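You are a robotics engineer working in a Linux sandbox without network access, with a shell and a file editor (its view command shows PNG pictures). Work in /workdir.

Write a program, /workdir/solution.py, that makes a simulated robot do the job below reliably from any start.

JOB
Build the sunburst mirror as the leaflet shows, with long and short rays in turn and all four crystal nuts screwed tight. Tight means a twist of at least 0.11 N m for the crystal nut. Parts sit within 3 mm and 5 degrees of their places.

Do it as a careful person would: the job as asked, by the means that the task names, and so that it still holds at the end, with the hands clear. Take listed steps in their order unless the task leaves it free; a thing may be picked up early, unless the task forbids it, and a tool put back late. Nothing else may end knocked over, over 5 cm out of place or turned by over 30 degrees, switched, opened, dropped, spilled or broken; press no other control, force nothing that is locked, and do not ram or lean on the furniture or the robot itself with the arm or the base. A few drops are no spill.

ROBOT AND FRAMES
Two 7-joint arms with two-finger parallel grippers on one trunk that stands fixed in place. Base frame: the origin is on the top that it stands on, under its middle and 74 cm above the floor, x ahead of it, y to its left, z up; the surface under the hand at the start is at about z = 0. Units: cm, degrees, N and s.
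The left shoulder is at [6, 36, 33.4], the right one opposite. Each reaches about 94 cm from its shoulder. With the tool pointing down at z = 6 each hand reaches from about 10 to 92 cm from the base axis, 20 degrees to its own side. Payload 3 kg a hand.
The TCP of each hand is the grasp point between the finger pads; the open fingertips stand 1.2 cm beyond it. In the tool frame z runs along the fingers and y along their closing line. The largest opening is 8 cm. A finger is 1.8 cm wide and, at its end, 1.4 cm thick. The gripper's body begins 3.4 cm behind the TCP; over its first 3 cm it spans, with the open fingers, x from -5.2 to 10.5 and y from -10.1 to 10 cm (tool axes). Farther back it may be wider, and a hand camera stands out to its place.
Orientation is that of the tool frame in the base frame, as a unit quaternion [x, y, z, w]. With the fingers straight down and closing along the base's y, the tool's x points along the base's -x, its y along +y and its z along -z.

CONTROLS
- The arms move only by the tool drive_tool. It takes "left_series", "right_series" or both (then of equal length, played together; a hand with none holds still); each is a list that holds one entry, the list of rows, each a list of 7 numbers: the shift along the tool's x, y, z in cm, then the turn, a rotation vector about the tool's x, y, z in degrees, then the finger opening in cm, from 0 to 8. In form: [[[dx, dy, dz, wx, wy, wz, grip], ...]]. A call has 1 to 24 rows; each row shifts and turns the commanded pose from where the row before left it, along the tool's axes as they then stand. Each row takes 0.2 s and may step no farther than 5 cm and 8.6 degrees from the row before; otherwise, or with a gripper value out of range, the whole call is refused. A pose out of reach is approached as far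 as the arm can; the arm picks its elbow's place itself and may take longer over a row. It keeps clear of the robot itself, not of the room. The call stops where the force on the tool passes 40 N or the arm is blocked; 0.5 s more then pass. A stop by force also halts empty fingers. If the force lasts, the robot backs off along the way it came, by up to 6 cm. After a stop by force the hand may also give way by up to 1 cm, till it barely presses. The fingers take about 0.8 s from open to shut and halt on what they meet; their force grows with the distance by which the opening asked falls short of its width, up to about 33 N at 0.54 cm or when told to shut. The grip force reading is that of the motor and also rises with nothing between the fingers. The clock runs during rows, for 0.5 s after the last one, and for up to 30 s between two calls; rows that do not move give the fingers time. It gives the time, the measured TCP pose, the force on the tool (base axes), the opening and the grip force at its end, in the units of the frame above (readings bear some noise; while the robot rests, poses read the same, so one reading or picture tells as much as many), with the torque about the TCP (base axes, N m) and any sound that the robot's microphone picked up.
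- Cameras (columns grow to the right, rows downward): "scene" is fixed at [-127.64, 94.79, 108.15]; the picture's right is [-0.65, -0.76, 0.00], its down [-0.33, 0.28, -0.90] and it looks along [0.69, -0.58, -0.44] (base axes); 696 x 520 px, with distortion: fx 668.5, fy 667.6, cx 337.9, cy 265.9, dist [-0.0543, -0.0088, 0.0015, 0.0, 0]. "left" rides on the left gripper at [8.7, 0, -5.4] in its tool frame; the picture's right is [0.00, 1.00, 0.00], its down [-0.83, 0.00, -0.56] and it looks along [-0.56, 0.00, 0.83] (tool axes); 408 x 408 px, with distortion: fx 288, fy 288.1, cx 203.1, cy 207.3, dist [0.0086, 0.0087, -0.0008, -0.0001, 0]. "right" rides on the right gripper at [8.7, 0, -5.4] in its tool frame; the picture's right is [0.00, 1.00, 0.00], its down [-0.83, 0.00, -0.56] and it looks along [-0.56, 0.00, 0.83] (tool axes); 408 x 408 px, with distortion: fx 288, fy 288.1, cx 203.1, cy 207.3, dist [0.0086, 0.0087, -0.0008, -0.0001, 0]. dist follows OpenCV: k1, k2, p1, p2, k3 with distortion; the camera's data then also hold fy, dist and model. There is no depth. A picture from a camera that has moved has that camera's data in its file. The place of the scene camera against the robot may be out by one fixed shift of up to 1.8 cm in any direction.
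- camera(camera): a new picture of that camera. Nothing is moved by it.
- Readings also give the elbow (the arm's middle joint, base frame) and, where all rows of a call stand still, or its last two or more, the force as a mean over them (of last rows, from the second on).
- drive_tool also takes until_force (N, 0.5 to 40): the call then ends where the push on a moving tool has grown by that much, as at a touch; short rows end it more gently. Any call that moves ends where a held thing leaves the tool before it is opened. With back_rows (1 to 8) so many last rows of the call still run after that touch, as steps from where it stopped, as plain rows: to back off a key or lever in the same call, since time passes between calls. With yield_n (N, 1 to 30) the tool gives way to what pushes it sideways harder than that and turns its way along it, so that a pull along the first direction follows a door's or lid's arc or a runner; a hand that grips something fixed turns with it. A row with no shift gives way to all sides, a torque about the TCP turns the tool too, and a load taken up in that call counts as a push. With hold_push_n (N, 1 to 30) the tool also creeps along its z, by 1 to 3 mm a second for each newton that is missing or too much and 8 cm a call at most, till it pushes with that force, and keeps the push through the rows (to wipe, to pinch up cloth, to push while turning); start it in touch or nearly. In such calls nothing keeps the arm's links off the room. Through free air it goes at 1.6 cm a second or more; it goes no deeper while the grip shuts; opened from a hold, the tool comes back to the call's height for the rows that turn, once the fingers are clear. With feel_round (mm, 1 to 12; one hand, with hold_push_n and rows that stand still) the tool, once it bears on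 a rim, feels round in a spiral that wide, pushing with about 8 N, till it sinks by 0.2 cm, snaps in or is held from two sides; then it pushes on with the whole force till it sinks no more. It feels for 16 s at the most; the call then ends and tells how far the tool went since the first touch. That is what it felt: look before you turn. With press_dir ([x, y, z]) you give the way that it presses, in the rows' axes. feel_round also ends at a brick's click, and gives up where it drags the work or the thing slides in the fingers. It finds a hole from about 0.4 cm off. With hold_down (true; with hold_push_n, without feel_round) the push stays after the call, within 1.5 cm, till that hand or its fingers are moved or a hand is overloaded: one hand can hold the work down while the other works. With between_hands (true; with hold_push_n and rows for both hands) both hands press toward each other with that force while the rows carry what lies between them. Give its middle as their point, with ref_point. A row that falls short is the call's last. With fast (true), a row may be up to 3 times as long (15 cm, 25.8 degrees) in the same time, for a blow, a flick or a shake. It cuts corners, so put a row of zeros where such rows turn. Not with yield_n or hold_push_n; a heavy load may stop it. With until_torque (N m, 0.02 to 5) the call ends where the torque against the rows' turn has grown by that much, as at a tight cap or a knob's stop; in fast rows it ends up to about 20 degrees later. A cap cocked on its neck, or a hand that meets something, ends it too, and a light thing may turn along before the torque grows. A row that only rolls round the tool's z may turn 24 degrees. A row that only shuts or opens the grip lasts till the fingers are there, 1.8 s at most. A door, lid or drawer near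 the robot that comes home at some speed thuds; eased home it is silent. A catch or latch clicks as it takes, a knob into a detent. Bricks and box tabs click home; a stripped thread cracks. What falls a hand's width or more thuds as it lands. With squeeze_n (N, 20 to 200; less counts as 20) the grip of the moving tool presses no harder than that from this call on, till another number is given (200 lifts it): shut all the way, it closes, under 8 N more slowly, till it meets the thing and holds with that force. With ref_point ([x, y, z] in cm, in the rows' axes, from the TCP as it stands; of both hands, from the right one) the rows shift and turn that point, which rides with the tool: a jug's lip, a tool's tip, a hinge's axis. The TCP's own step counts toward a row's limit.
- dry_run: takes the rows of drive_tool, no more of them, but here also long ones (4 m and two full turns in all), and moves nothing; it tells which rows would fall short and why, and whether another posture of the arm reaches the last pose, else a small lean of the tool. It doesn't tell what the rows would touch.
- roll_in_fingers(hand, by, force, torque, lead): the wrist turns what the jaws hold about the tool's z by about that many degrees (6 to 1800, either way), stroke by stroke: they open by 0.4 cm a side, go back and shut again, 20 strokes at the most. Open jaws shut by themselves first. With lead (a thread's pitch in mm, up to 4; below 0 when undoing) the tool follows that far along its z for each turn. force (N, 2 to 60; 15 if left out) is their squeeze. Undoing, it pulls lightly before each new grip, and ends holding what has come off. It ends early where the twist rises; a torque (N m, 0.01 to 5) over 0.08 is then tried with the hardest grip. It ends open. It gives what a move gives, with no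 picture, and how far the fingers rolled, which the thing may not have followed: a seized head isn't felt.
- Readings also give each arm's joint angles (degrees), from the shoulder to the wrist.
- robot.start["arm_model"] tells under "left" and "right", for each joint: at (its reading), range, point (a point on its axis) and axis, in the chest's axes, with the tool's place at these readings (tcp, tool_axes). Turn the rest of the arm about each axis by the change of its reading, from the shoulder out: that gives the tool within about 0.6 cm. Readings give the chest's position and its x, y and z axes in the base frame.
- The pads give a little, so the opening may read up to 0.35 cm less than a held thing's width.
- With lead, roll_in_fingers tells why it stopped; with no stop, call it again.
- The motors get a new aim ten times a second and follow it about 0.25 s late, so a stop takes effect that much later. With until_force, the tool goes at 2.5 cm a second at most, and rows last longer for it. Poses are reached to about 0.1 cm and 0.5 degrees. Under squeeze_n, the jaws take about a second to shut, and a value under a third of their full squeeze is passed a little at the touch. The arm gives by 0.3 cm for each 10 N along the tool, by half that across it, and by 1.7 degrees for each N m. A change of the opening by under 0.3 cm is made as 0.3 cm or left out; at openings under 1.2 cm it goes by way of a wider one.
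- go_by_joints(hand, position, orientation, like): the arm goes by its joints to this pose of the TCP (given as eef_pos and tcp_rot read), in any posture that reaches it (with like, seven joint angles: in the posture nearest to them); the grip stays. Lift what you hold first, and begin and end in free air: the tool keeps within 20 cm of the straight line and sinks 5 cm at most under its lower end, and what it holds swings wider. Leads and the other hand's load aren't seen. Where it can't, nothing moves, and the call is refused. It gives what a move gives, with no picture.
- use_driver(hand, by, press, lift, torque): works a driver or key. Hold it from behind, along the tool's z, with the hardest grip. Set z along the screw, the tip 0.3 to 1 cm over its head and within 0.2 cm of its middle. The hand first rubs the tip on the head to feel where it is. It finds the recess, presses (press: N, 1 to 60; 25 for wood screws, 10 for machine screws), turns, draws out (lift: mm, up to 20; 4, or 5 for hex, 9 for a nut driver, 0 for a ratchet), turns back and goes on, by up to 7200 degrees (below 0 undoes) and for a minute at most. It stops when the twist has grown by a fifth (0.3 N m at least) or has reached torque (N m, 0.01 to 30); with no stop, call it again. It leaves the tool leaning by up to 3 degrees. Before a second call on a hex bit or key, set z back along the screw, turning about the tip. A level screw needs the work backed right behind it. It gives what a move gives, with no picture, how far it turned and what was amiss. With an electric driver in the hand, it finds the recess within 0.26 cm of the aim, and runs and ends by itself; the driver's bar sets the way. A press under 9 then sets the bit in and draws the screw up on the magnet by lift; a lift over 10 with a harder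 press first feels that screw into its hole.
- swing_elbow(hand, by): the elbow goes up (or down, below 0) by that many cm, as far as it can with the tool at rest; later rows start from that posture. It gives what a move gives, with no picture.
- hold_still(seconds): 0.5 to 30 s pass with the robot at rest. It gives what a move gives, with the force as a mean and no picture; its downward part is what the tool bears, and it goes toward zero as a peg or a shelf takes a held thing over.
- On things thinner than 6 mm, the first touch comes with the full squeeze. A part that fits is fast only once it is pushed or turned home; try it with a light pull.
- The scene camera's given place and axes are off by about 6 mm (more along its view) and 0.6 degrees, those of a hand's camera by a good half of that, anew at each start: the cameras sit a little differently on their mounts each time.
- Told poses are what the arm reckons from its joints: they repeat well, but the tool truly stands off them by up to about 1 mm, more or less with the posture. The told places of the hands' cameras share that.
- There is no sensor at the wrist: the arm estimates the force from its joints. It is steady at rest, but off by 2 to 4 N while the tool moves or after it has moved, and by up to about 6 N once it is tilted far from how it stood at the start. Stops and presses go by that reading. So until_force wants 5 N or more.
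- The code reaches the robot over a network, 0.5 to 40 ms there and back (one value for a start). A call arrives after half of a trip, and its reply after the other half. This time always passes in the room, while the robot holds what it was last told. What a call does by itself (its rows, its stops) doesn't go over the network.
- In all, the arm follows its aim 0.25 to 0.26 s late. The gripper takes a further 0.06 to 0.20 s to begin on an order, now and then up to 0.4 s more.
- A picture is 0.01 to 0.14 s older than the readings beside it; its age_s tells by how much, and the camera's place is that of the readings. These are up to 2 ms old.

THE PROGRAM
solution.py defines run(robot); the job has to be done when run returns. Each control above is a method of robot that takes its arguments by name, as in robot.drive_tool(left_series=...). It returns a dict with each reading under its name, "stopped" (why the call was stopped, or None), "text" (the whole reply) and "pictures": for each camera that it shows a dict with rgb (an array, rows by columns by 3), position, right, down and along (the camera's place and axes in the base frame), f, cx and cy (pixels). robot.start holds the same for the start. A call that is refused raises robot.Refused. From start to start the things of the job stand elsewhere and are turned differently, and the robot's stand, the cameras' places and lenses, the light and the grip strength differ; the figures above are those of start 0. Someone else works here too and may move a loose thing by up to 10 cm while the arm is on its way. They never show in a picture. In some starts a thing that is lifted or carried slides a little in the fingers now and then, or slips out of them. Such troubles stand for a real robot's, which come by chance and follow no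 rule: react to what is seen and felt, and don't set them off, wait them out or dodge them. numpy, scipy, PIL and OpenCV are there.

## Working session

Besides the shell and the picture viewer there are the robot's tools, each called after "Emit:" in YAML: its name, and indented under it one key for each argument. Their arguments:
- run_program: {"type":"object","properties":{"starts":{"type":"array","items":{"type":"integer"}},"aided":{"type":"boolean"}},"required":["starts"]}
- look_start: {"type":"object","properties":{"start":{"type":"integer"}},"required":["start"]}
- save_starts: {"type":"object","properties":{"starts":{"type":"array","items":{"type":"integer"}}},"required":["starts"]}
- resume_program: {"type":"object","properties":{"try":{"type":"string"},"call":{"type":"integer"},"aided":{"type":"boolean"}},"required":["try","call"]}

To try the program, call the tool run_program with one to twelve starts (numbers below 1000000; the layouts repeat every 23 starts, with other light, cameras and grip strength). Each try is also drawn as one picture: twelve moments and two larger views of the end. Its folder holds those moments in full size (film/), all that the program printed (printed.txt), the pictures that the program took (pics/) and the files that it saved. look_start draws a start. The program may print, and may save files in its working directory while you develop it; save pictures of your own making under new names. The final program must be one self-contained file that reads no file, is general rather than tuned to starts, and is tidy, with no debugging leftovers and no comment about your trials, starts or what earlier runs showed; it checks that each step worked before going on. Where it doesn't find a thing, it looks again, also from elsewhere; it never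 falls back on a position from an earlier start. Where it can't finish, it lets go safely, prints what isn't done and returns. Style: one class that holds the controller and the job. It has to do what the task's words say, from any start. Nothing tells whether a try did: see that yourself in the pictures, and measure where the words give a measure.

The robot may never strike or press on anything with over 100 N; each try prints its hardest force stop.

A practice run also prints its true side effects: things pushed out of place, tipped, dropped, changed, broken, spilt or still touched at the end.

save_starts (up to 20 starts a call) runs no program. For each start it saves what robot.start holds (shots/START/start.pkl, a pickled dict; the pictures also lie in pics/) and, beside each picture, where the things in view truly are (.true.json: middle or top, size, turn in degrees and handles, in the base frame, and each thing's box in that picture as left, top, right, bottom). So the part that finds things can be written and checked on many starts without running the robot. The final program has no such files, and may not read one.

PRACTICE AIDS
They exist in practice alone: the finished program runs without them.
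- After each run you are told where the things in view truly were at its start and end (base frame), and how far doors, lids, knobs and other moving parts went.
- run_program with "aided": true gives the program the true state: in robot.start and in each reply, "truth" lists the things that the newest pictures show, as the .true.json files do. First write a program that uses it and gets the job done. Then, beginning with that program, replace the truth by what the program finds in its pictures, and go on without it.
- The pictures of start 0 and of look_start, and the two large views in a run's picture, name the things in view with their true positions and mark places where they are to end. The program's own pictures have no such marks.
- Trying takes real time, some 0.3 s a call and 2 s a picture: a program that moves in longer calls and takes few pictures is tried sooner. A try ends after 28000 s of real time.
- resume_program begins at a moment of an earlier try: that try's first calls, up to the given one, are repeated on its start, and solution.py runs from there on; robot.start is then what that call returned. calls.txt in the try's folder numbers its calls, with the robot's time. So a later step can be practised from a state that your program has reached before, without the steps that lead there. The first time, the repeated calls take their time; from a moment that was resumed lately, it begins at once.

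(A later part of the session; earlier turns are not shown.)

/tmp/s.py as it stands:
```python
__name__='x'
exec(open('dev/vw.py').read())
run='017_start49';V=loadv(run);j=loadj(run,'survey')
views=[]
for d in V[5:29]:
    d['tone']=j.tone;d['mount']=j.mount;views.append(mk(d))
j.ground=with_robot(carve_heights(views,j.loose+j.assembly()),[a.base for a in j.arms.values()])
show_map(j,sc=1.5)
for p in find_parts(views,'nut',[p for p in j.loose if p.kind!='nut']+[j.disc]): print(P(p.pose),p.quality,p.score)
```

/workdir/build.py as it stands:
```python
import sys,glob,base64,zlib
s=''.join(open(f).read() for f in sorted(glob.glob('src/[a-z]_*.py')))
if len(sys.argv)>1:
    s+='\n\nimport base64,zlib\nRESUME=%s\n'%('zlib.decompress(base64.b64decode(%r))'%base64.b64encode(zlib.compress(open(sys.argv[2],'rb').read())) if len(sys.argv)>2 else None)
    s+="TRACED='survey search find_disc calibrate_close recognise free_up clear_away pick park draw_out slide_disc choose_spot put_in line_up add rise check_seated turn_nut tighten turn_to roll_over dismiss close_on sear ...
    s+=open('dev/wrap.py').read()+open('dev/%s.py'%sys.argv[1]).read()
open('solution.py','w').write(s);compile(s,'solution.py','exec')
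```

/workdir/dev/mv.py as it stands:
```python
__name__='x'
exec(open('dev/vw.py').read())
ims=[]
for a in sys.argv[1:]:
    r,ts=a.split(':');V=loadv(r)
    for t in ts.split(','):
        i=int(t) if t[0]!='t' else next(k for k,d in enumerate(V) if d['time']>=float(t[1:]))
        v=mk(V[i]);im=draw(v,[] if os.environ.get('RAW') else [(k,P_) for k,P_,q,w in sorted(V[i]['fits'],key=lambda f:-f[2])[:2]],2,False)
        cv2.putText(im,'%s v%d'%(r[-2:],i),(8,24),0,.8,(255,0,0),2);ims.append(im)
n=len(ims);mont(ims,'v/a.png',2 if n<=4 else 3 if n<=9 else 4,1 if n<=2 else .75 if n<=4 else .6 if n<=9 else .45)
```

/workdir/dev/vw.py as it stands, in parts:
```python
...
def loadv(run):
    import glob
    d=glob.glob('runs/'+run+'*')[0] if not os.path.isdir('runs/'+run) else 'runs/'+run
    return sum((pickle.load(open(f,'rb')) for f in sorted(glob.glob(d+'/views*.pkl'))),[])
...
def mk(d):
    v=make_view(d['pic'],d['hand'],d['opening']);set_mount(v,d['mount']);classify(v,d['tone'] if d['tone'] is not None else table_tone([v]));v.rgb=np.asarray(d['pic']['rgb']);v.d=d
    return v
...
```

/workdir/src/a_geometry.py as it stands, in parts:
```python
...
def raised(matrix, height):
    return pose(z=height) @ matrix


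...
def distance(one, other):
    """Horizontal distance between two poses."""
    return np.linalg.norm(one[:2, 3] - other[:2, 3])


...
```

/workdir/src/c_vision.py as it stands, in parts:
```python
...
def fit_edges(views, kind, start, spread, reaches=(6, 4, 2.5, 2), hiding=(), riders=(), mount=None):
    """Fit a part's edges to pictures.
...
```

```bash
cd /workdir && sed -n 840,1244p src/f_job.py
```

```text
        """Take a step toward moving parts away from some points. False if that can't be done."""
        if len(without(parts, *waiting)) < len(parts):
            return False
        part = min(parts, key=self.effort)
        if self.effort(part) >= NO_GRASP:
            return self.free_up(part, *waiting)
        zone = np.zeros(MAP_SHAPE)
        zone[map_cells(points[points[:, 2] < 4])] = 1
        if self.pick(part):
            self.park(grown(zone, 3) > 0)
        return True

    def fingertip_touches(self, part, heights):
        """Poses of the shut hand that can draw a ray or a lying nut along, the best first.

        Each is (pose, whether it only pulls, whether it touches other parts too). The fingertip presses on the part's
        top; that of a steeply leaning hand does better behind a ray's edge.
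        """
        if part.kind in GEM_AT:
            tops = [(8 * abs(x - 2.3) + 25 * abs(aside), (x, 0, RAY_TOP - 0.4), aside)
                    for x in (2.3, 3.6, 0.9, -0.6) for aside in (0, 1.1, -1.1)]
            hooks = (GEM_AT[part.kind] - 1.6, 0, 0.65), (3.0, -2.4, 0.45), (RAY_END + 0.85, 0, 0.7), (3.0, 2.4, 0.45)
            pitches = 10, -10, 22, -20, 32, 42, 50
        else:
            tops, hooks, pitches = [(0, (0, 0, 2 * NUT_FLAT - 0.4), 0)], (), (0, 10, -10, 22, -20, 32)
        touches, others = [], heights_of(without(self.loose, part))
        for pitch, turn in itertools.product(pitches, (0, -20, 20, -40, 40, -65, 65)):
            yaw = polar(self.arm, part.pose @ pose(x=3))[1] + turn
            spots = [(cost + 60 * (pitch > 32), top, aside, False) for cost, top, aside in tops]
            if hooks and pitch >= 32:
                across = yaw - yaw_of(part.pose)
                spots.append((0.5 * abs(wrap(across, 90)), hooks[round(across / 90) % 4], 0, True))
            for cost, spot, aside, pulls in spots:
                touch = pose(*carry(part.pose, spot), yaw, pitch) @ pose(-0.9 * np.sign(pitch), aside, 1.2)
                shared = not self.is_clear([raised(touch, 0.55)], others, 0)
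                touches.append((cost + abs(pitch) + 0.15 * abs(turn) + 60 * shared, touch, pulls, shared))
        for _, touch, pulls, shared in sorted(touches, key=lambda option: option[0]):
            if (self.is_free([touch @ pose(z=height) for height in np.linspace(0.4, HOVER, 6)], heights, 0)
                    and not self.was_missed(touch @ pose(z=HOVER))):
                yield touch, pulls, shared

    def drags(self, part):
        """Ways to draw a part to where it is easy to grip, or else out into the open, the shortest first.

        Each is the touch, the shift, the points that part and hand pass, and the loose parts in their way.
        """
        fixed, others = self.obstacles(self.loose), without(self.loose, part)
        touches, roomy, options = list(itertools.islice(self.fingertip_touches(part, fixed), 12)), grown(fixed, 0.75), []
        sole = footprint(part) if part.kind in GEM_AT else carry(part.pose, ring(0.7, 0, 8))
        for angle, length in itertools.product(range(0, 360, 15), range(4, 26, 3)):
            shift = pose(*carry(pose(yaw=angle), [length, 0, 0]))
            swept = np.vstack([sole + shift[:3, 3] * done / length for done in np.arange(2, length + 0.1, 0.5)])
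            if (fixed[map_cells(swept)] < swept[:, 2] + 0.3).all():
                options.append((length + 20 * sum(runs_into(swept, other, 1.0) for other in others), shift, swept))
        options.sort(key=lambda option: option[0])
        room = room_around(self.ground > 5)

        def clearance(place):
            return room[map_cells(carry(place, [RAY_GRIP * (part.kind in GEM_AT), 0, 0]))]

        for helps in (lambda place: self.grasp_cost(part.kind, place, roomy) < (28 if part.kind in GEM_AT else 48),
                      lambda place: distance(part.pose, self.arm.base) + 3.5 < distance(place, self.arm.base) < 26,
                      lambda place: clearance(part.pose) + 2.5 < clearance(place) < 14):
            for _, shift, swept in (option for option in options[:80] if touches and helps(option[1] @ part.pose)):
                plans = []
                for touch, pulls, shared in touches:
                    if pulls and levelled(touch)[:3, 0] @ shift[:3, 3] < 0.85 * np.linalg.norm(shift[:3, 3]):
                        continue
                    borne = touch if part.kind in GEM_AT else raised(touch, 0.4)
                    path = through(touch @ pose(z=HOVER), borne, shift @ borne, shift @ touch @ pose(z=HOVER))
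                    points = np.vstack([swept] + [carry(place, hand_points(0)) for place in path
                                                  if shared or not is_near(place, borne, 2, 1)])
                    plans.append(([other for other in others if runs_into(points, other, 0.8)], touch, path, points))
                for blockers, touch, path, points in sorted(plans, key=lambda plan: len(plan[0])):
                    if self.is_free(path, fixed, 0):
                        yield touch, shift, points, blockers
                        break

    def draw_out(self, part, touch, shift):
        """Draw a part along with a fingertip. False if the arm can't get there."""
        if not self.approach([(True, touch @ pose(z=HOVER), touch, shift @ touch)], 0):
            return False
        self.missed.append(touch @ pose(z=HOVER))
        touch = np.linalg.solve(part.pose, touch)
        if self.recognise(part):
            touch = part.pose @ touch
            self.move(raised(touch, 1.3), 2.0)
            self.lower(raised(touch, 0.75))
            pressed = not self.lower(touch, 0.1)
            start = raised(self.hand, -0.1 * pressed)
            self.move(start)
            self.move(shift @ start, 0.4, until_force=15.0)
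            part.pose = pose(*(self.hand - touch)[:2, 3]) @ part.pose
            self.move(raised(self.hand, HOVER))
            self.relocate(part)
        return True

    # -------------------------------------------------------------- the disc

    def in_the_way(self):
        zone = self.keep_out()
        return [part for part in self.loose if zone[map_cells(footprint(part))].any()]

    def suits(self, place, room, slack=0.0):
        return (WORK_RADIUS[0] - slack <= distance(place, self.arm.base) <= WORK_RADIUS[1] + slack
                and room[map_cells(place[:3, 3])] >= WORK_ROOM - slack)

    def choose_spot(self, room):
        """The spot with room for the whole sunburst that takes the least clearing and sliding."""
        start, best = self.disc.pose, (np.inf, None)
        least = min(room[map_cells(start[:3, 3])] - 0.5, WORK_ROOM - 2 if self.fitted else PLATE_RADIUS + 1)
        points = [footprint(part) for part in self.loose]
        for radius, bearing in itertools.product(np.arange(*WORK_RADIUS, 1.5), range(-90, 91, 2)):
            spot = levelled(from_polar(self.arm, radius + 0.5, bearing, 0))
            way = np.linspace(start[:3, 3], spot[:3, 3], 20)
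            if self.suits(spot, room) and room[map_cells(way)].min() >= least:
                gaps = [np.linalg.norm(corners[:, None] - way, axis=-1).min(0) for corners in points]
                cost = (sum(gap[-1] < WORK_ROOM or gap.min() < PLATE_RADIUS + 2.5 for gap in gaps)
                        + 0.05 * distance(start, spot) - 0.3 * min(room[map_cells(spot[:3, 3])], WORK_ROOM + 2))
                best = min(best, (cost, spot), key=lambda option: option[0])
        if best[1] is None:
            raise RuntimeError("there is no room to build the mirror")
        return best[1]

    def handles(self, way):
        """Ways to pull the disc along, as (cost, the hand's pose at the start and at the end).

        The hand takes a leading stud, with a finger squarely behind it, or else the mirror's rim.
        """
        heading, middle = way / np.linalg.norm(way), self.disc.pose[:3, 3]
        if "mirror" not in self.lacking():
            for angle, pitch, side in itertools.product(STUD_ANGLES, (0, 12, 22), (90, -90)):
                grasp = self.disc.pose @ pose(yaw=angle + 45) @ pose(RIM_MIDDLE, 0, HUB_TOP + 2.3 + pitch / 75, side, pitch)
                yield 0.5 * pitch - 10 * (grasp[:3, 3] - middle) @ heading, grasp, pose(*way) @ grasp
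            return
        trailed = 1 - np.exp(-np.linalg.norm(way) / 20)
        for angle, pitch, side, askew in itertools.product(STUD_ANGLES, (0, 12, 22, 32), (90, -90), range(-60, 61, 15)):
            stud = self.disc.pose @ stud_at(angle)
            lever = (stud[:3, 3] - middle) / STUD_CIRCLE
            lead = lever @ heading
            lever = (1 - trailed) * lever + trailed * heading
            end = middle + way + STUD_CIRCLE * lever / np.linalg.norm(lever)
            yaw = np.degrees(np.arctan2(way[1], way[0])) + side + askew
            if lead > 0:
                yield (abs(askew) + 0.5 * pitch - 60 * lead,
                       *(pose(*point[:2], STUD_TOP + 0.15, yaw, pitch) for point in (stud[:3, 3], end)))

    def slide_disc(self):
        """Pull the disc toward the work spot."""
        way, heights = self.spot[:3, 3] - levelled(self.disc.pose)[:3, 3], self.obstacles(self.assembly())
        options = sorted(self.handles(way), key=lambda option: option[0] + 0.1 * abs(polar(self.arm, option[1])[3]))
        chosen = self.approach((((grasp, goal), grasp @ pose(z=HOVER), grasp, goal) for _, grasp, goal in options
                                if self.is_free(straight(goal, grasp) + [grasp @ pose(z=HOVER)], heights, 2.0)),
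                               APPROACH_OPENING["disc" if "mirror" in self.lacking() else "mirror"])
        if chosen is None:
            raise RuntimeError("the disc can't be slid to where there is room")
        (grasp, goal), opening = chosen, self.opening
        handle = np.linalg.solve(self.disc.pose, grasp)
        if not self.track_disc(self.look()):
            return
        grasp[:2, 3] = (self.disc.pose @ handle)[:2, 3]
        if self.move(grasp @ pose(z=2)) and self.lower(grasp):
            self.set_fingers(0)
            if self.width > 0.1:
                arrived = self.haul(raised(goal, 0.1))
                self.disc.pose = pose(*(self.hand - grasp)[:2, 3]) @ self.disc.pose
                if not arrived:
                    self.ground[map_cells(self.disc.pose[:3, 3] + way / np.linalg.norm(way) * (PLATE_RADIUS + 1))] = 1
            self.set_fingers(opening)
        self.move(self.hand @ pose(z=HOVER))

    def place_disc(self):
        """See to it that the disc stands within reach, with room for its rays."""
        for _ in range(40):
            room = room_around(self.ground > 0)
            if not self.all_known():
                self.search(self.hand)
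            if self.suits(self.disc.pose, room, 1.3):
                self.spot = levelled(self.disc.pose)
            elif self.spot is None or not self.suits(self.spot, room):
                self.spot = self.choose_spot(room)
            blockers = self.in_the_way()
            if blockers:
                if self.pick(min(blockers, key=self.effort)):
                    self.park()
            elif distance(self.spot, self.disc.pose) > 0.01:
                self.slide_disc()
                self.find_disc()
            else:
                return
        raise RuntimeError("no room could be made for the mirror")

    def effort(self, part):
        """How awkward it is to fetch a loose part."""
        return next(self.free_grasps(part, self.obstacles([part])), (NO_GRASP,))[0] + 0.2 * distance(part.pose, self.hand)

    # -------------------------------------------------------------- building

    def free_seats(self):
        """The free seats for the held part that the hand has room at, the handiest first."""
        part, heights = self.held, self.obstacles(self.assembly())
        wrist, options = polar(self.arm, self.hand)[3], []
        for seat in seats(part.kind):
            goal = self.above(seat, 0)
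            if any(other.kind == part.kind and distance(other.seat, seat) < 1 for other in self.fitted):
                continue
            if part.kind == "mirror" and min(distance(goal, self.disc.pose @ stud_at(a)) for a in STUD_ANGLES) < 3.6:
                continue
            if self.is_free([goal, raised(goal, 4)], heights, APPROACH_OPENING[part.kind]):
                options.append((abs(polar(self.arm, goal)[3] - wrist / 2), seat))
        return [seat for _, seat in sorted(options, key=lambda option: option[0])]

    def above(self, seat, height):
        """The hand's pose that holds its part so high above a seat."""
        return raised(self.disc.pose @ seat, height) @ np.linalg.inv(self.held.grip)

    def line_up(self, seat, height, tolerance):
        """Steer the held part by sight until it stands right above its seat. False if that fails."""
        for _ in range(4):
            view = self.look()
            if not (self.measure_held(view) and self.track_disc(view)):
                return False
            miss = offset(raised(self.disc.pose @ seat, height), self.hand @ self.held.grip)
            if np.linalg.norm(miss[:2]) < tolerance and abs(miss[2]) < 0.3 and np.linalg.norm(miss[3:]) < 1.5:
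                return True
            self.move(self.above(seat, height), 1.5)
            tolerance += 0.05
        return False

    def sink(self, seat):
        """Lower the lined-up part onto its seat, feeling for the way in if it hangs. False if it doesn't get there."""
        part = self.held
        rest, slack = THREAD_LENGTH if part.kind == "nut" else 0, SEAT_SLACK[part.kind]

        def is_down():
            return offset(self.disc.pose @ seat, self.hand @ part.grip)[2] - rest < slack

        stops = [self.above(seat, rest - 0.08)]
        if part.kind in GEM_AT:
            stops[:0] = self.above(seat @ HUB_CLEARANCE, 1.1), self.above(seat, 0.95)
        self.drive(through(self.hand, *stops, step=0.08), 0.17, until_force=7.0)
        if not (is_down() or self.slipped):
            self.drive([self.hand], rests=4, hold_push_n=6.0, feel_round=2.5,
                       press_dir=(-(self.hand @ HAND_TO_TOOL)[2, :3]).tolist())
            slack += 0.03
        return is_down() and not self.slipped and (part.kind == "nut" or self.is_seated(self.look(), part.kind, seat))

    def turn_nut(self, nut, turns):
        """Turn the nut between the fingers, by some turns at the most. True as soon as it holds the twist.

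        If the fingers shut on nothing, it no longer counts as fitted.
        """
        x, y, _ = self.hand[:3, 3]
        self.call("hold_still", seconds=0.5)
        if self.hand[2, 3] > self.nut_station(nut)[2, 3] + 0.13:    # it gave way after the touch, or the nut has slid
            self.set_fingers(APPROACH_OPENING["nut"])
            self.move(pose(x, y, self.nut_station(nut)[2, 3], yaw_of(self.hand)))
        for _ in range(turns):
            self.call("roll_in_fingers", hand=self.side, by=360.0, force=15.0, torque=TWIST, lead=10 * THREAD_PITCH)
            self.opening = APPROACH_OPENING["nut"]
            nut.turned += abs(self.reading["fingers rolled"])
            if self.width < 1:
                self.fitted = without(self.fitted, nut)
                return False
            if self.reading["stopped"]:
                return "twist" in self.reading["stopped"]
            self.move(pose(x, y, self.nut_station(nut)[2, 3], yaw_of(self.hand)))
        return False

    def nut_station(self, nut):
        """Where the hand stands to turn a nut on its stud, with the fingertips above the bezel."""
        return raised(self.disc.pose @ nut.seat, NUT_GRIP + max(0.1, THREAD_LENGTH - THREAD_PITCH * nut.turned / 360))

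    def tighten(self, nut):
        """Turn a nut until it holds the twist. True if it did so without having moved."""
        bearing, heights = polar(self.arm, self.nut_station(nut))[1], self.obstacles(self.assembly())
        goals = [pose(*self.nut_station(nut)[:3, 3], bearing + self.arm.sense * turn) for turn in (0, 45, -45, 90)]
        if not self.approach(((True, raised(goal, 3), goal) for goal in goals
                              if self.is_free([goal], heights, APPROACH_OPENING["nut"])), APPROACH_OPENING["nut"]):
            return False
        if not self.track_disc(self.look()):
            self.find_disc()
            return False
        goal, before = pose(*self.nut_station(nut)[:3, 3], yaw_of(self.hand)), nut.turned
        holds = self.move(raised(goal, 2.5)) and self.lower(goal) and self.turn_nut(nut, 3)
        self.move(raised(self.hand, 3), 2.5)
        return holds and nut.turned - before < 40

    def tighten_nuts(self):
        """Go over the nuts crosswise until all four in a row hold the twist without moving. False if one is gone."""
        nuts = sorted((part for part in self.fitted if part.kind == "nut"), key=lambda nut: yaw_of(nut.seat))
        in_a_row = 0
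        for nut in [nuts[index] for index in (0, 2, 1, 3)] * 6:
            in_a_row = in_a_row + 1 if self.tighten(nut) else 0
            if in_a_row == len(nuts) or self.lacking():
                return not self.lacking()
        raise RuntimeError("the nuts would not get tight")

    def put_in(self):
        """Put the held part on its seat and check that it sits there."""
        part = self.held
        if not holds_well(part):
            return self.park()
        if part.kind in GEM_AT:
            outsides, high, close, aside = (2.5, 0), 1.8, 1.55, HUB_CLEARANCE
        else:
            outsides, high = (0,), STUD_TOP + 1.0 - seats(part.kind)[0][2, 3]
            close, aside = high - 0.55, np.eye(4)
        entries = [(seat, seat @ pose(x=outside)) for seat in self.free_seats() for outside in outsides]
        chosen = self.approach(((seat, entry), self.above(entry, high), self.above(seat, 0), self.above(seat, HOVER))
                               for seat, entry in entries)
        if not self.still_held():
            return
        if chosen is None:
            return self.park()
        seat, entry = chosen
        if self.line_up(entry, high, 0.4):
            for _ in range(2):
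                self.move(self.above(seat @ aside, close), 1.5)
                if self.slipped or not self.line_up(seat @ aside, close, 0.12):
                    break
                if self.sink(seat):
                    part.seat, part.turned = seat, 0
                    self.fitted.append(part)
                    if part.kind == "nut":
                        self.turn_nut(part, LOOSE_TURNS)
                    self.release()
                    return self.check_seated(part)
            if not self.slipped:
                self.move(raised(self.hand, high + 1 - offset(self.disc.pose @ seat, self.hand @ part.grip)[2]), 1.0)
        if self.still_held():
            self.park()
        self.find_disc()

    def is_seated(self, view, kind, seat):
        """Whether a picture shows a part on its seat."""
        hub = carry(self.disc.pose, prism(((HUB_RADIUS, 0), (HUB_RADIUS, HUB_TOP))))
        fit = fit_edges([view], kind, self.disc.pose @ seat, (0.3, 0.3, 0.03, 0.2, 0.2, 3), (7, 4, 2.5, 2),
                        [hub] if kind in GEM_AT else ())
        return fit.quality > 0.55 and distance(fit.pose, self.disc.pose @ seat) < 0.27

    def check_seated(self, part):
        view = self.look()
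        if not (self.track_disc(view) and self.is_seated(view, part.kind, part.seat)):
            self.inspect([part])

    def inspect(self, parts):
        """Look at fitted parts from above. Those that aren't on their seats count as loose again, and are looked for."""
        for height, turn in ((18, 0), (18, 40), (18, -40), (24, 0)):
            view = self.look_down_on(self.disc.pose, height, turn)
            if view is not None and self.track_disc(view):
                parts = [part for part in parts if not self.is_seated(view, part.kind, part.seat)]
            else:
                self.find_disc()
            if not parts:
                return True
        self.fitted = without(self.fitted, *parts)
        self.search(self.disc.pose)
        return False

    def add(self, kind):
        """Take a step toward bringing a part of a kind to its place. Stray parts are cleared up first."""
        self.place_disc()
        parts = [part for part in self.loose if part.stray] or [part for part in self.loose if part.kind == kind]
        if self.pick(min(parts, key=self.effort)):
            self.put_in()

    def lacking(self):
        """The kinds of parts that are still to be put in, in the leaflet's order."""
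        return [kind for kind, count in KIT.items() if sum(part.kind == kind for part in self.fitted) < count]

    def build(self):
        self.choose_arm()
        self.survey()
        self.calibrate_close()
        self.place_disc()
        self.calibrate_close()
        in_vain = 0
        while self.lacking() or not self.tighten_nuts():
            kind, count = self.lacking()[0], len(self.fitted)
            if in_vain > 20:
                raise RuntimeError(f"a {kind} would not go in")
            if kind != "mirror" or self.inspect(self.fitted):
                self.add(kind)
            in_vain = 0 if len(self.fitted) > count else in_vain + 1

    def withdraw(self):
        """Put down what the hand still holds, and lift it clear."""
        if self.held:
            self.set_down()
        if self.ground is not None:
            self.rise()


def run(robot):
    builder = SunburstBuilder(robot)
    try:
        builder.build()
    except Exception as trouble:
        undone = [f"{kind} fitting" for kind in builder.lacking()] + ["nut tightening"]
        print(f"Stopped: {trouble}. Not done: {', '.join(undone)}.")
    try:
        builder.withdraw()
    except robot.Refused as trouble:
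        print(f"The hand could not be lifted clear: {trouble}.")
```

```bash
cd /workdir && ls runs | tail -20 && ls runs/045_start242 | head -30 && cat dev/held.py && cat dev/vw.py | head -70
```

```text
041_start234
041_start235
042_start228
043_start228
044_start228
045_start236
045_start237
045_start238
045_start239
045_start240
045_start241
045_start242
045_start243
045_start244
045_start245
045_start246
045_start247
046_start243
047_start244
048_start243
calls.txt
dev.log
film
film.png
pics
printed.txt
solution.py
state_end_818.pkl
state_last_817.pkl
views00.pkl
views01.pkl
views02.pkl
views03.pkl
__name__='x'
exec(open('dev/vw.py').read())
for run in sys.argv[1:]:
    V=loadv(run);n=0
    for i,d in enumerate(V):
        h=d['held']
        old=[(q,T) for k,T,q,w in d['fits'] if h and k==h.kind and w=='<genexpr>']
        if not old or (h.kind!='nut' and max(q for q,T in old)>=.85): continue
        bq,bT=old[0]
        for q,T in old[1:]:
            if q>bq+.05: bq,bT=q,T
        j=SunburstBuilder.__new__(SunburstBuilder);j.held=h;g0=h.grip;v=mk(d);n+=1
        _f=first_good;Q=[]
        def first_good(f): r=_f(f);Q.append(r.quality);return r
        ok=j.measure_held(v);first_good=_f
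        a=np.linalg.solve(v.hand,bT)[:3,3]-g0[:3,3];b=h.grip[:3,3]-g0[:3,3]
        if abs(a-b).max()>.06 or h.kind=='nut' and abs(b).max()>.15: print(run[:3],run[-3:],i,h.kind,'w%.2f old q%.2f'%(d['opening'],bq),a,'new q%.2f'%Q[0],b)
    print(run,n,flush=True)
exec(open('dev/off.py').read())
def loadv(run):
    import glob
    d=glob.glob('runs/'+run+'*')[0] if not os.path.isdir('runs/'+run) else 'runs/'+run
    return sum((pickle.load(open(f,'rb')) for f in sorted(glob.glob(d+'/views*.pkl'))),[])
import os
def mk(d):
    v=make_view(d['pic'],d['hand'],d['opening']);set_mount(v,d['mount']);classify(v,d['tone'] if d['tone'] is not None else table_tone([v]));v.rgb=np.asarray(d['pic']['rgb']);v.d=d
    return v
if __name__=='__main__':
    V=loadv(sys.argv[1]);ims=[];raw='raw' in sys.argv;sc=2
    idx=[int(a) for a in sys.argv[2:] if a.lstrip('-').isdigit()]
    for i in idx:
        v=mk(V[i]);im=draw(v,[] if raw else [(k,P) for k,P,q,w in V[i]['fits']],sc,not raw)
        cv2.putText(im,'v%d'%i,(8,24),0,.8,(255,0,0),2);ims.append(im)
    n=len(ims);mont(ims,'v/a.png',2 if n<=4 else 3 if n<=9 else 4,1 if n<=2 else .75 if n<=4 else .6 if n<=9 else .45)
def loadj(run,name='end'):
    f=sorted(glob.glob('runs/%s/state_%s_*.pkl'%(run,name)))[-1]
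    j=SunburstBuilder.__new__(SunburstBuilder);vars(j).update(pickle.load(open(f,'rb')));j.reading={};return j
def sethand(j,T):
    j.reading=dict(j.reading);j.reading[j.side+'_eef_pos']=T[:3,3];j.reading[j.side+'_tcp_rot']=Rotation.from_matrix((T@HAND_TO_TOOL)[:3,:3]).as_quat()
    j.reading[j.side+'_joint angles']=solve_joints(j.arm,T);j.reading[j.side+'_width']=2.4
def P(T): return '(%.2f,%.2f,%.2f y%.1f t%.1f)' % (*T[:3, 3], yaw_of(T), tilt_of(T))
def show_map(j,out='v/a.png',sc=2):
    H=np.maximum(j.ground,heights_of(j.loose+j.assembly()))
    im=cv2.applyColorMap(np.uint8(np.clip(np.sqrt(H)*45,0,255)),cv2.COLORMAP_TURBO)[...,::-1].copy();im[H==0]=255;im[H>=TALL]=60
    im[(H>0)&(j.ground==0)]=(200,0,200)
    if j.spot is not None:
        r,c=map_cells(j.spot[:3,3]);cv2.circle(im,(int(c),int(r)),int(WORK_ROOM/CELL),(0,160,0),1)
    r,c=map_cells(j.arm.base[:3,3]);cv2.circle(im,(int(c),int(r)),4,(255,0,0),-1)
    im=im[60:420,max(0,c-300):c+300][::-1,::-1].copy()
    if out: mont([im],out,1,sc)
    return im
```

```bash
cd /workdir && cat src/c_vision.py | sed -n 1,330p
```

```text
# -------------------------------------------------------------------- vision

def make_view(picture, hand, opening):
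    """A picture with its camera's data, its colour features and a mask of what the fingers leave clear."""
    left, _, right = np.linalg.svd(np.array([picture["right"], picture["down"], picture["along"]], float).T)
    told = pose(*picture["position"])
    told[:3, :3] = left @ right
    rgb = np.asarray(picture["rgb"], np.float32)
    red, green, blue = np.log(cv2.GaussianBlur(rgb, (0, 0), 1.0) + 4).transpose(2, 0, 1)
    sharp = cv2.GaussianBlur(rgb, (0, 0), 0.7)
    grey = sharp.mean(2, keepdims=True)
    view = SimpleNamespace(told=told, camera=told, hand=hand, opening=opening, size=rgb.shape[:2],
                           focal=np.array([picture["f"], picture.get("fy", picture["f"])]),
                           centre=np.array([picture["cx"], picture["cy"]]),
                           distortion=picture.get("dist", (0, 0, 0, 0, 0)),
                           image=grey + 2 * (sharp - grey),
                           tones=np.dstack([blue - red, green - (red + blue) / 2, green]))
    set_mount(view, np.eye(4))
    return view


def set_mount(view, error):
    view.camera = view.told @ error
    view.clear = ~covered(view, [carry(view.hand, corners) for corners in finger_solids(view.opening)], 4)


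def finger_solids(opening):
    half = opening / 2
    tip = box((-1.0, 1.0), (half - 0.1, half + 1.45), (-1.25, 1.0))
    shank = np.vstack([box((-1.0, 1.0), (half + 0.6, half + 1.7), [0.6]),
                       box((-1.3, 1.3), (half + 0.6, half + 3.3), [3.6])])
    return [corners * [1, side, 1] for corners in (tip, shank) for side in (1, -1)]


def project(view, points):
    seen = (np.asarray(points) - view.camera[:3, 3]) @ view.camera[:3, :3]
    depth = np.maximum(seen[..., 2], 1e-3)
    x, y = np.clip(seen[..., 0] / depth, -3, 3), np.clip(seen[..., 1] / depth, -3, 3)
    k1, k2, p1, p2, k3 = view.distortion
    square = np.minimum(x * x + y * y, 1.5)
    gain = 1 + square * (k1 + square * (k2 + square * k3))
    return np.stack([x * gain + 2 * p1 * x * y + p2 * (square + 2 * x * x),
                     y * gain + p1 * (square + 2 * y * y) + 2 * p2 * x * y], -1) * view.focal + view.centre


def in_frame(view, pixels, margin):
    return ((pixels > margin) & (pixels < np.array(view.size)[::-1] - margin)).all(-1)


def sample(image, pixels, outside=0.0):
    """Interpolated values of an image at an array of pixel positions."""
    flat = np.float32(pixels).reshape(-1, 2)
    padded = np.vstack([flat, np.zeros((1000 - len(flat) % 1000, 2), np.float32)]).reshape(-1, 1000, 2)
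    values = cv2.remap(np.float32(image), padded, None, cv2.INTER_LINEAR, borderValue=(outside,) * 4)
    return values.reshape(-1, *image.shape[2:])[:len(flat)].reshape(np.shape(pixels)[:-1] + image.shape[2:])


def disk(radius):
    return cv2.getStructuringElement(cv2.MORPH_ELLIPSE, (2 * round(radius) + 1,) * 2)


def covered(view, bodies, margin=0):
    """Mask of the pixels on which convex bodies lie."""
    mask = np.zeros(view.size, np.uint8)
    for corners in bodies:
        cv2.fillConvexPoly(mask, cv2.convexHull(np.int32(project(view, corners).round())), 1)
    return cv2.dilate(mask, disk(margin)) > 0


def placed_solids(parts):
    return [carry(part.pose, corners) for part in parts for corners in solids(part.kind)]


def table_tone(views):
    """The commonest colour in pictures that look down on the table."""
    tones = np.vstack([view.tones[::3, ::3][view.clear[::3, ::3]] for view in views])
    tones = tones[tones[:, 0] > np.percentile(tones[:, 0], 95) - 0.1]
    return np.median(tones, 0)


def ramp(values, zero, one):
    return np.clip((values - zero) / (one - zero), 0, 1)


def classify(view, tone):
    """Give a view maps, from 0 to 1, of the colours that matter, as they differ from the table's.

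    Silver and crystal may mirror the table, so "filled" also takes in what is hemmed by sharp edges.
    """
    blueness, greenness, light = (view.tones - np.float32(tone)).transpose(2, 0, 1)
    blue = ramp(blueness, 0.1, 0.22)
    solid = np.maximum.reduce([ramp(blueness, -0.075, -0.135), blue, ramp(abs(greenness), 0.05, 0.1)])
    if (solid < 0.2).mean() > 0.05:
        light = light - np.median(light[solid < 0.2])
    pink = ramp(greenness, -0.17, -0.27)
    warm = ramp(blueness, -0.3, -0.45) * (1 - pink)
    plain = (1 - warm) * (1 - pink) * (1 - blue)
    slope = np.linalg.norm(np.hypot(*np.gradient(cv2.GaussianBlur(view.image, (0, 0), 0.7), axis=(0, 1))), axis=2)
    grain = np.percentile(slope, 35)
    outlined = cv2.morphologyEx(ramp(slope, 3 * grain + 2, 4 * grain + 5), cv2.MORPH_CLOSE,
                                disk(0.7 * view.focal[0] / view.camera[2, 3]))
    filled = np.maximum(solid, cv2.erode(outlined, disk(2)))
    view.maps = dict(table=1 - solid, solid=solid, bare=1 - filled, filled=filled, blue=blue, pink=pink, warm=warm,
                     grey=solid * plain, dark=solid * plain * ramp(light, -0.1, -0.35),
                     pale=plain * ramp(light, -0.5, -0.25))


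def colour_at(view, colour, points, hidden=None):
    """Values of a colour map at points in space; NaN where they can't be seen."""
    visible = view.clear if hidden is None else view.clear & ~hidden
    return sample(np.where(visible, view.maps[colour], np.nan), project(view, points), np.nan)


def share(values, axis=-1):
    """Mean of the values that were seen; 0 where fewer than half were."""
    seen = np.isfinite(values)
    return np.where(seen.mean(axis) >= 0.5, np.nansum(values, axis) / np.maximum(seen.sum(axis), 1), 0)


def ground_grid(view, z, cell, reach=36.0):
    """Points of a level grid around the spot that the camera looks at."""
    eye, along = view.camera[:3, 3], view.camera[:3, 2]
    middle = eye + along * (z - eye[2]) / along[2]
    steps = np.arange(-1, 1, cell / min(reach, 1.1 * eye[2] + 4)) * min(reach, 1.1 * eye[2] + 4)
    return np.stack(np.broadcast_arrays(middle[0] + steps[:, None], middle[1] + steps[None], z), -1)


def ring_kernel(inner, outer, cell):
    """Equal weights for the cells of a ring, and each cell's bearing from its middle."""
    steps = np.arange(-int(outer / cell) - 1, int(outer / cell) + 2) * cell
    radius = np.hypot(steps[:, None], steps[None])
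    kernel = np.float32((radius >= inner) & (radius <= outer))
    return kernel / kernel.sum(), np.arctan2(steps[None], steps[:, None])


def weighted(values, kernel):
    return cv2.filter2D(np.float32(values), -1, np.float32(kernel), borderType=cv2.BORDER_CONSTANT)


def ring_share(values, inner, outer, cell):
    """For each cell of a grid, the mean over a ring around it, where half of the ring was seen."""
    kernel = ring_kernel(inner, outer, cell)[0]
    seen = weighted(np.isfinite(values), kernel)
    return np.where(seen > 0.5, weighted(np.nan_to_num(values), kernel) / np.maximum(seen, 0.5), 0)


def peaks(score, least, apart):
    """Indices of the local maxima of a grid, best first."""
    score, found = score.copy(), []
    while score.max() > least and len(found) < 30:
        row, column = np.unravel_index(score.argmax(), score.shape)
        found.append((row, column))
        score[max(0, row - apart):row + apart + 1, max(0, column - apart):column + apart + 1] = -np.inf
    return found


# Round parts are told by the colours of rings around their middle: (colour,
# inner radius, outer radius, least share). Each list begins with the height.
RING_PATTERNS = {
    "disc": (0.5, ("dark", 7.8, 9.8, 0.45), ("table", 10.8, 12.0, 0.35), ("solid", 0, 9.8, 0.75),
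             ("warm", 2.5, 6.2, 0.25)),
    "mirror": (0.7, ("warm", 4.0, 5.1, 0.7), ("table", 5.9, 6.8, 0.55), ("solid", 0, 3.3, 0.55)),
    "bezel": (0.8, ("warm", 5.0, 6.9, 0.3), ("solid", 5.0, 6.9, 0.8), ("table", 0, 3.7, 0.7),
              ("table", 7.9, 8.8, 0.5)),
    "nut": (2.1, ("filled", 0, 0.85, 0.7), ("grey", 0, 0.85, 0.2), ("table", 1.45, 2.0, 0.55),
            ("bare", 1.7, 2.5, 0.45)),
}


def find_round(view, kind, hidden=None):
    """Rough poses of round parts of one kind."""
    z, *pattern = RING_PATTERNS[kind]
    cell = 0.125 if kind == "nut" else 0.2
    grid = ground_grid(view, z, cell)
    score, good = 0, True
    for colour, inner, outer, least in pattern:
        part = ring_share(colour_at(view, colour, grid, hidden), inner, outer, cell)
        score, good = score + part, good & (part > least)
    return [pose(*grid[index][:2]) for index in peaks(score * good, 0.1, int(pattern[0][2] * 2 / cell))]


def find_rays(view, kind):
    """Rough poses of rays: a gem of the right colour, with a bar of the right length leading from it."""
    cell, gem = 0.125, GEM_AT[kind]
    grid = ground_grid(view, 0.7, cell)
    colour = colour_at(view, GEM_COLOUR[kind], grid)
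    score = ring_share(colour, 0.35, 0.8, cell) - ring_share(colour, 1.2, 1.7, cell)
    along = np.linspace(RAY_START + 0.3, gem - 1.2, 24)
    bar = box(along, (-0.15, 0.15), [0.7]) - [gem, 0, 0]
    flanks = np.vstack([box(along, (-1.5, 1.5), [0.6]), box([RAY_START - 1.0], np.linspace(-0.5, 0.5, 12), [0.6])])
    flanks -= [gem, 0, 0]
    yaws = np.arange(0, 360, 1.5)
    turns = Rotation.from_euler("z", yaws[:, None], degrees=True).as_matrix().transpose(0, 2, 1)
    found = []
    for index in peaks(score, 0.2, 10):
        middle = grid[index] * [1, 1, 0]
        filled, solid, warm = (share(colour_at(view, colour, middle + bar @ turns)) for colour in ("filled", "solid", "warm"))
        beside, fringe = (share(colour_at(view, colour, middle + flanks @ turns)) for colour in ("solid", "filled"))
        gold = warm if kind == "long ray" else -warm
        fit = filled + 0.25 * solid + 0.5 * gold - 0.25 * (beside + fringe)
        best = ndimage.uniform_filter1d(fit, 7, mode="wrap").argmax()
        if filled[best] > 0.7 and gold[best] > -0.4 and beside[best] < 0.45:
            found.append(pose(*middle[:2], 0, yaws[best]) @ pose(x=-gem))
    return found


def edge_profiles(view, edges, place, steps, hidden):
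    """Strength of the picture's edges across a model's edges: (usable, pixels, normals, strengths)."""
    points = carry(place, edges[:, :3])
    pixels = project(view, points)
    tangents = project(view, points + 0.01 * edges[:, 3:] @ place[:3, :3].T) - pixels
    normals = tangents[:, ::-1] * [1, -1] / np.maximum(np.linalg.norm(tangents, axis=1, keepdims=True), 1e-9)
    visible = view.clear if hidden is None else view.clear & ~hidden
    usable = (sample(visible, pixels) > 0.99) & in_frame(view, pixels, 6)
    line = pixels[:, None] + normals[:, None] * steps[:, None]
    change = sample(view.image, line + 0.7 * normals[:, None]) - sample(view.image, line - 0.7 * normals[:, None])
    return usable, pixels, normals, np.linalg.norm(change, axis=-1)


def eye_in(view, place):
    return np.linalg.solve(place, view.camera[:, 3])[:3]


def pixels_per_cm(view, place):
    return view.focal[0] / np.linalg.norm(eye_in(view, place))


def edge_score(view, kind, place, hidden=None):
    """How well the edges of a part show at a pose."""
    usable, _, _, strength = edge_profiles(view, edges_of(kind, eye_in(view, place)), place,
                                           np.array([-1.0, 0.0, 1.0]), hidden)
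    return np.minimum(strength.max(1), 12 if kind.endswith("nut") else 30)[usable].sum() / (usable.sum() + 5)


def best_match(view, kind, places, hidden=None):
    return max(places, key=lambda place: edge_score(view, kind, place, hidden))


def match_edges(view, edges, place, reach, hidden):
    """Pair a model's edge points with edges in a picture: (count in view, points, pixels, normals)."""
    steps = np.arange(-reach - 0.5, reach + 0.75, 0.5)
    usable, pixels, normals, strength = edge_profiles(view, edges, place, steps, hidden)
    before, here, after = strength[:, :-2], strength[:, 1:-1], strength[:, 2:]
    merit = np.where((here >= before) & (here > after) & (here > 5),
                     np.sqrt(here) * (1 - 0.5 * (steps[1:-1] / (reach + 0.5)) ** 2), 0)
    index = np.arange(len(edges)), merit.argmax(1)
    shift = steps[index[1] + 1] + 0.25 * (before - after)[index] / np.minimum((before - 2 * here + after)[index], -1e-6)
    found = usable & (merit[index] > 0)
    return usable.sum(), edges[found, :3], (pixels + normals * shift[:, None])[found], normals[found]


def fit_edges(views, kind, start, spread, reaches=(6, 4, 2.5, 2), hiding=(), riders=(), mount=None):
    """Fit a part's edges to pictures.

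    spread says how far the pose may be off along and about the part's own axes. hiding lists bodies that
    may stand in front of it. riders are things that sit on the part, as (kind, seats, hiding). If the camera's
    mount error is given, that is fitted as well. The result holds the pose, the mount error, the count of
    edge points in view and the share of them that were found.
    """
    spread = np.r_[spread, 0.4, 0.4, 0.8, 0.5, 0.5, 0.5] if mount is not None else np.array(spread, float)
    change = np.zeros(6) if mount is None else np.r_[np.zeros(6), offset(np.eye(4), mount)]
    layers = [(view, name, seats, covered(view, bodies, 2)) for view in views
              for name, seats, bodies in [(kind, [np.eye(4)], hiding), *riders] if seats]

    def settle(values):
        if mount is not None:
            for view in views:
                view.camera = view.told @ nudge(values[6:])
        return start @ nudge(values)

    def misses(values):
        place = settle(values)
        return np.concatenate([((project(view, carry(place, points)) - targets) * normals).sum(1)
                               for view, _, points, targets, normals in matches])

    for reach in reaches:
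        place, matches = settle(change), []
        for view, name, seats, hidden in layers:
            edges = np.vstack([moved(edges_of(name, eye_in(view, place @ seat)), seat) for seat in seats])
            matches.append((view, *match_edges(view, edges, place, reach, hidden)))
        for _ in range(4):
            miss = misses(change)
            slopes = np.stack([(misses(change + step) - miss) * 1e3 for step in np.eye(len(change)) * 1e-3], 1)
            scale = max(0.5, reach / 4)
            weight = 1 / (1 + (miss / scale) ** 2) / (3 * scale) ** 2
            change -= np.linalg.solve(slopes.T @ (slopes * weight[:, None]) + np.diag(spread ** -2.0),
                                      slopes.T @ (miss * weight) + change * spread ** -2.0)
    count = sum(match[1] for match in matches)
    return SimpleNamespace(pose=settle(change), count=count, quality=(abs(misses(change)) < 1.2).sum() / max(count, 10),
                           mount=None if mount is None else nudge(change[6:]))


def first_good(fits):
    """The first of a series of fits that is beyond doubt; failing that, the best. Ties go to the earlier one."""
    best = next(fits)
    while best.quality < 0.85 and (fit := next(fits, None)):
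        if fit.quality > best.quality + 0.05:
            best = fit
    return best


TURN_PERIOD = {"disc": 30, "bezel": 90, "nut": 45}


def orient_bezel(view, place):
    """The turn of the bezel at which its holes show, with plain metal instead of crystals on both sides."""
    roughness = np.minimum(np.hypot(*np.gradient(view.image, axis=(0, 1))).sum(2), 25)
    roughness[~view.clear] = np.nan
    rim, plain = ring(BEZEL_HOLE, BEZEL_FLOOR, 12), box((-0.35, 0, 0.35), (-0.85, -0.65, 0.65, 0.85), [BEZEL_FLOOR])
    turns, scores = [place @ pose(yaw=angle) for angle in np.arange(0, 90, 1.5)], []
    for turned in turns:
        holes = np.array([carry(turned @ stud_at(angle), np.vstack([rim, plain])) for angle in STUD_ANGLES])
        values = sample(roughness, project(view, holes), np.nan)
        scores.append(np.sum(share(values[:, :len(rim)]) - 1.5 * share(values[:, len(rim):])))
    return turns[np.argmax(scores)]


def fit_rough(view, kind, place, hiding=(), height_spread=0.01):
    """Sharpen the rough pose of a part that lies on the table."""
    hidden, scale, reaches = covered(view, hiding, 2), pixels_per_cm(view, place), (3, 2, 2)
    if kind == "nut":
        shifts = box(np.linspace(-0.9, 0.9, 10), np.linspace(-0.9, 0.9, 10), [0])
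        place = best_match(view, kind, [place @ pose(*shift) for shift in shifts], hidden)
        reaches = (max(1.2, 0.15 * scale), 1.5, 1.5)
    elif kind in GEM_AT:
        place = fit_edges([view], kind, place, (0.05, 1, 0.01, 0.01, 0.01, 8), (6, 3), hiding).pose
        place = best_match(view, kind, [place @ pose(x=shift) for shift in np.arange(-0.72, 0.73, 0.08)], hidden)
    if kind not in GEM_AT:
        first = reaches[:2] if kind == "nut" else (0.35 * scale + 1, 3)
```

```bash
cd /workdir && export OMP_NUM_THREADS=1 OPENBLAS_NUM_THREADS=1 && python build.py >/dev/null && cat > dev/seatq.py <<'E'
__name__='x'
exec(open('dev/vw.py').read())
import collections
R=collections.defaultdict(list)
for run in sys.argv[1:]:
    V=loadv(run)
    for i,d in enumerate(V):
        h=d['held']
        if not h: continue
        for k,T,q,w in d['fits']:
            if w=='is_seated':
                v=mk(d)
                dz={'bezel':1.35,'mirror':1.0}.get(k,0.7)
                f=fit_edges([v],k,raised(T,-dz),(0.3,0.3,0.03,0.2,0.2,3),(7,4,2.5,2))
                R[k].append((q,f.quality,distance(f.pose,T),run[-3:],i))
for k,L in R.items():
    a=np.array([l[:3] for l in L])
    print(k,len(L),'q lowest',np.sort(a[:,0])[:10].round(2),'| wrong q with d<.27',np.sort(a[a[:,2]<.27,1])[::-1][:10].round(2),(a[:,2]<.27).sum())
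    print('   ',[(l[3],l[4]) for l in sorted(L)[:5]])
E
timeout 550 python dev/seatq.py $(ls runs | grep ^045)
```

```text
long ray 73 q lowest [0.4  0.61 0.71 0.79 0.82 0.82 0.84 0.85 0.85 0.85] | wrong q with d<.27 [0.61 0.5  0.48 0.45 0.44 0.43 0.43 0.43 0.43 0.42] 73
    [('243', 67), ('247', 81), ('243', 69), ('237', 47), ('247', 96)]
short ray 74 q lowest [0.38 0.54 0.76 0.79 0.79 0.81 0.82 0.84 0.84 0.85] | wrong q with d<.27 [0.54 0.51 0.49 0.47 0.46 0.45 0.45 0.44 0.42 0.42] 74
    [('247', 133), ('247', 131), ('239', 105), ('246', 110), ('243', 109)]
mirror 12 q lowest [0.69 0.79 0.86 0.87 0.87 0.87 0.89 0.89 0.91 0.92] | wrong q with d<.27 [0.39 0.35 0.31 0.31 0.3  0.3  0.29 0.29 0.29 0.28] 12
    [('246', 130), ('245', 119), ('244', 115), ('240', 120), ('247', 156)]
bezel 16 q lowest [0.5  0.51 0.52 0.55 0.58 0.58 0.61 0.62 0.62 0.63] | wrong q with d<.27 [0.55 0.46 0.45 0.43 0.43 0.43 0.41 0.41 0.4  0.39] 16
    [('242', 144), ('245', 126), ('245', 124), ('242', 146), ('239', 129)]
```

```bash
cd /workdir && export OMP_NUM_THREADS=1 OPENBLAS_NUM_THREADS=1 && python dev/mv.py 045_start243:67,69 045_start247:131,133 045_start242:144 045_start245:126
```

```text
(no output)
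```

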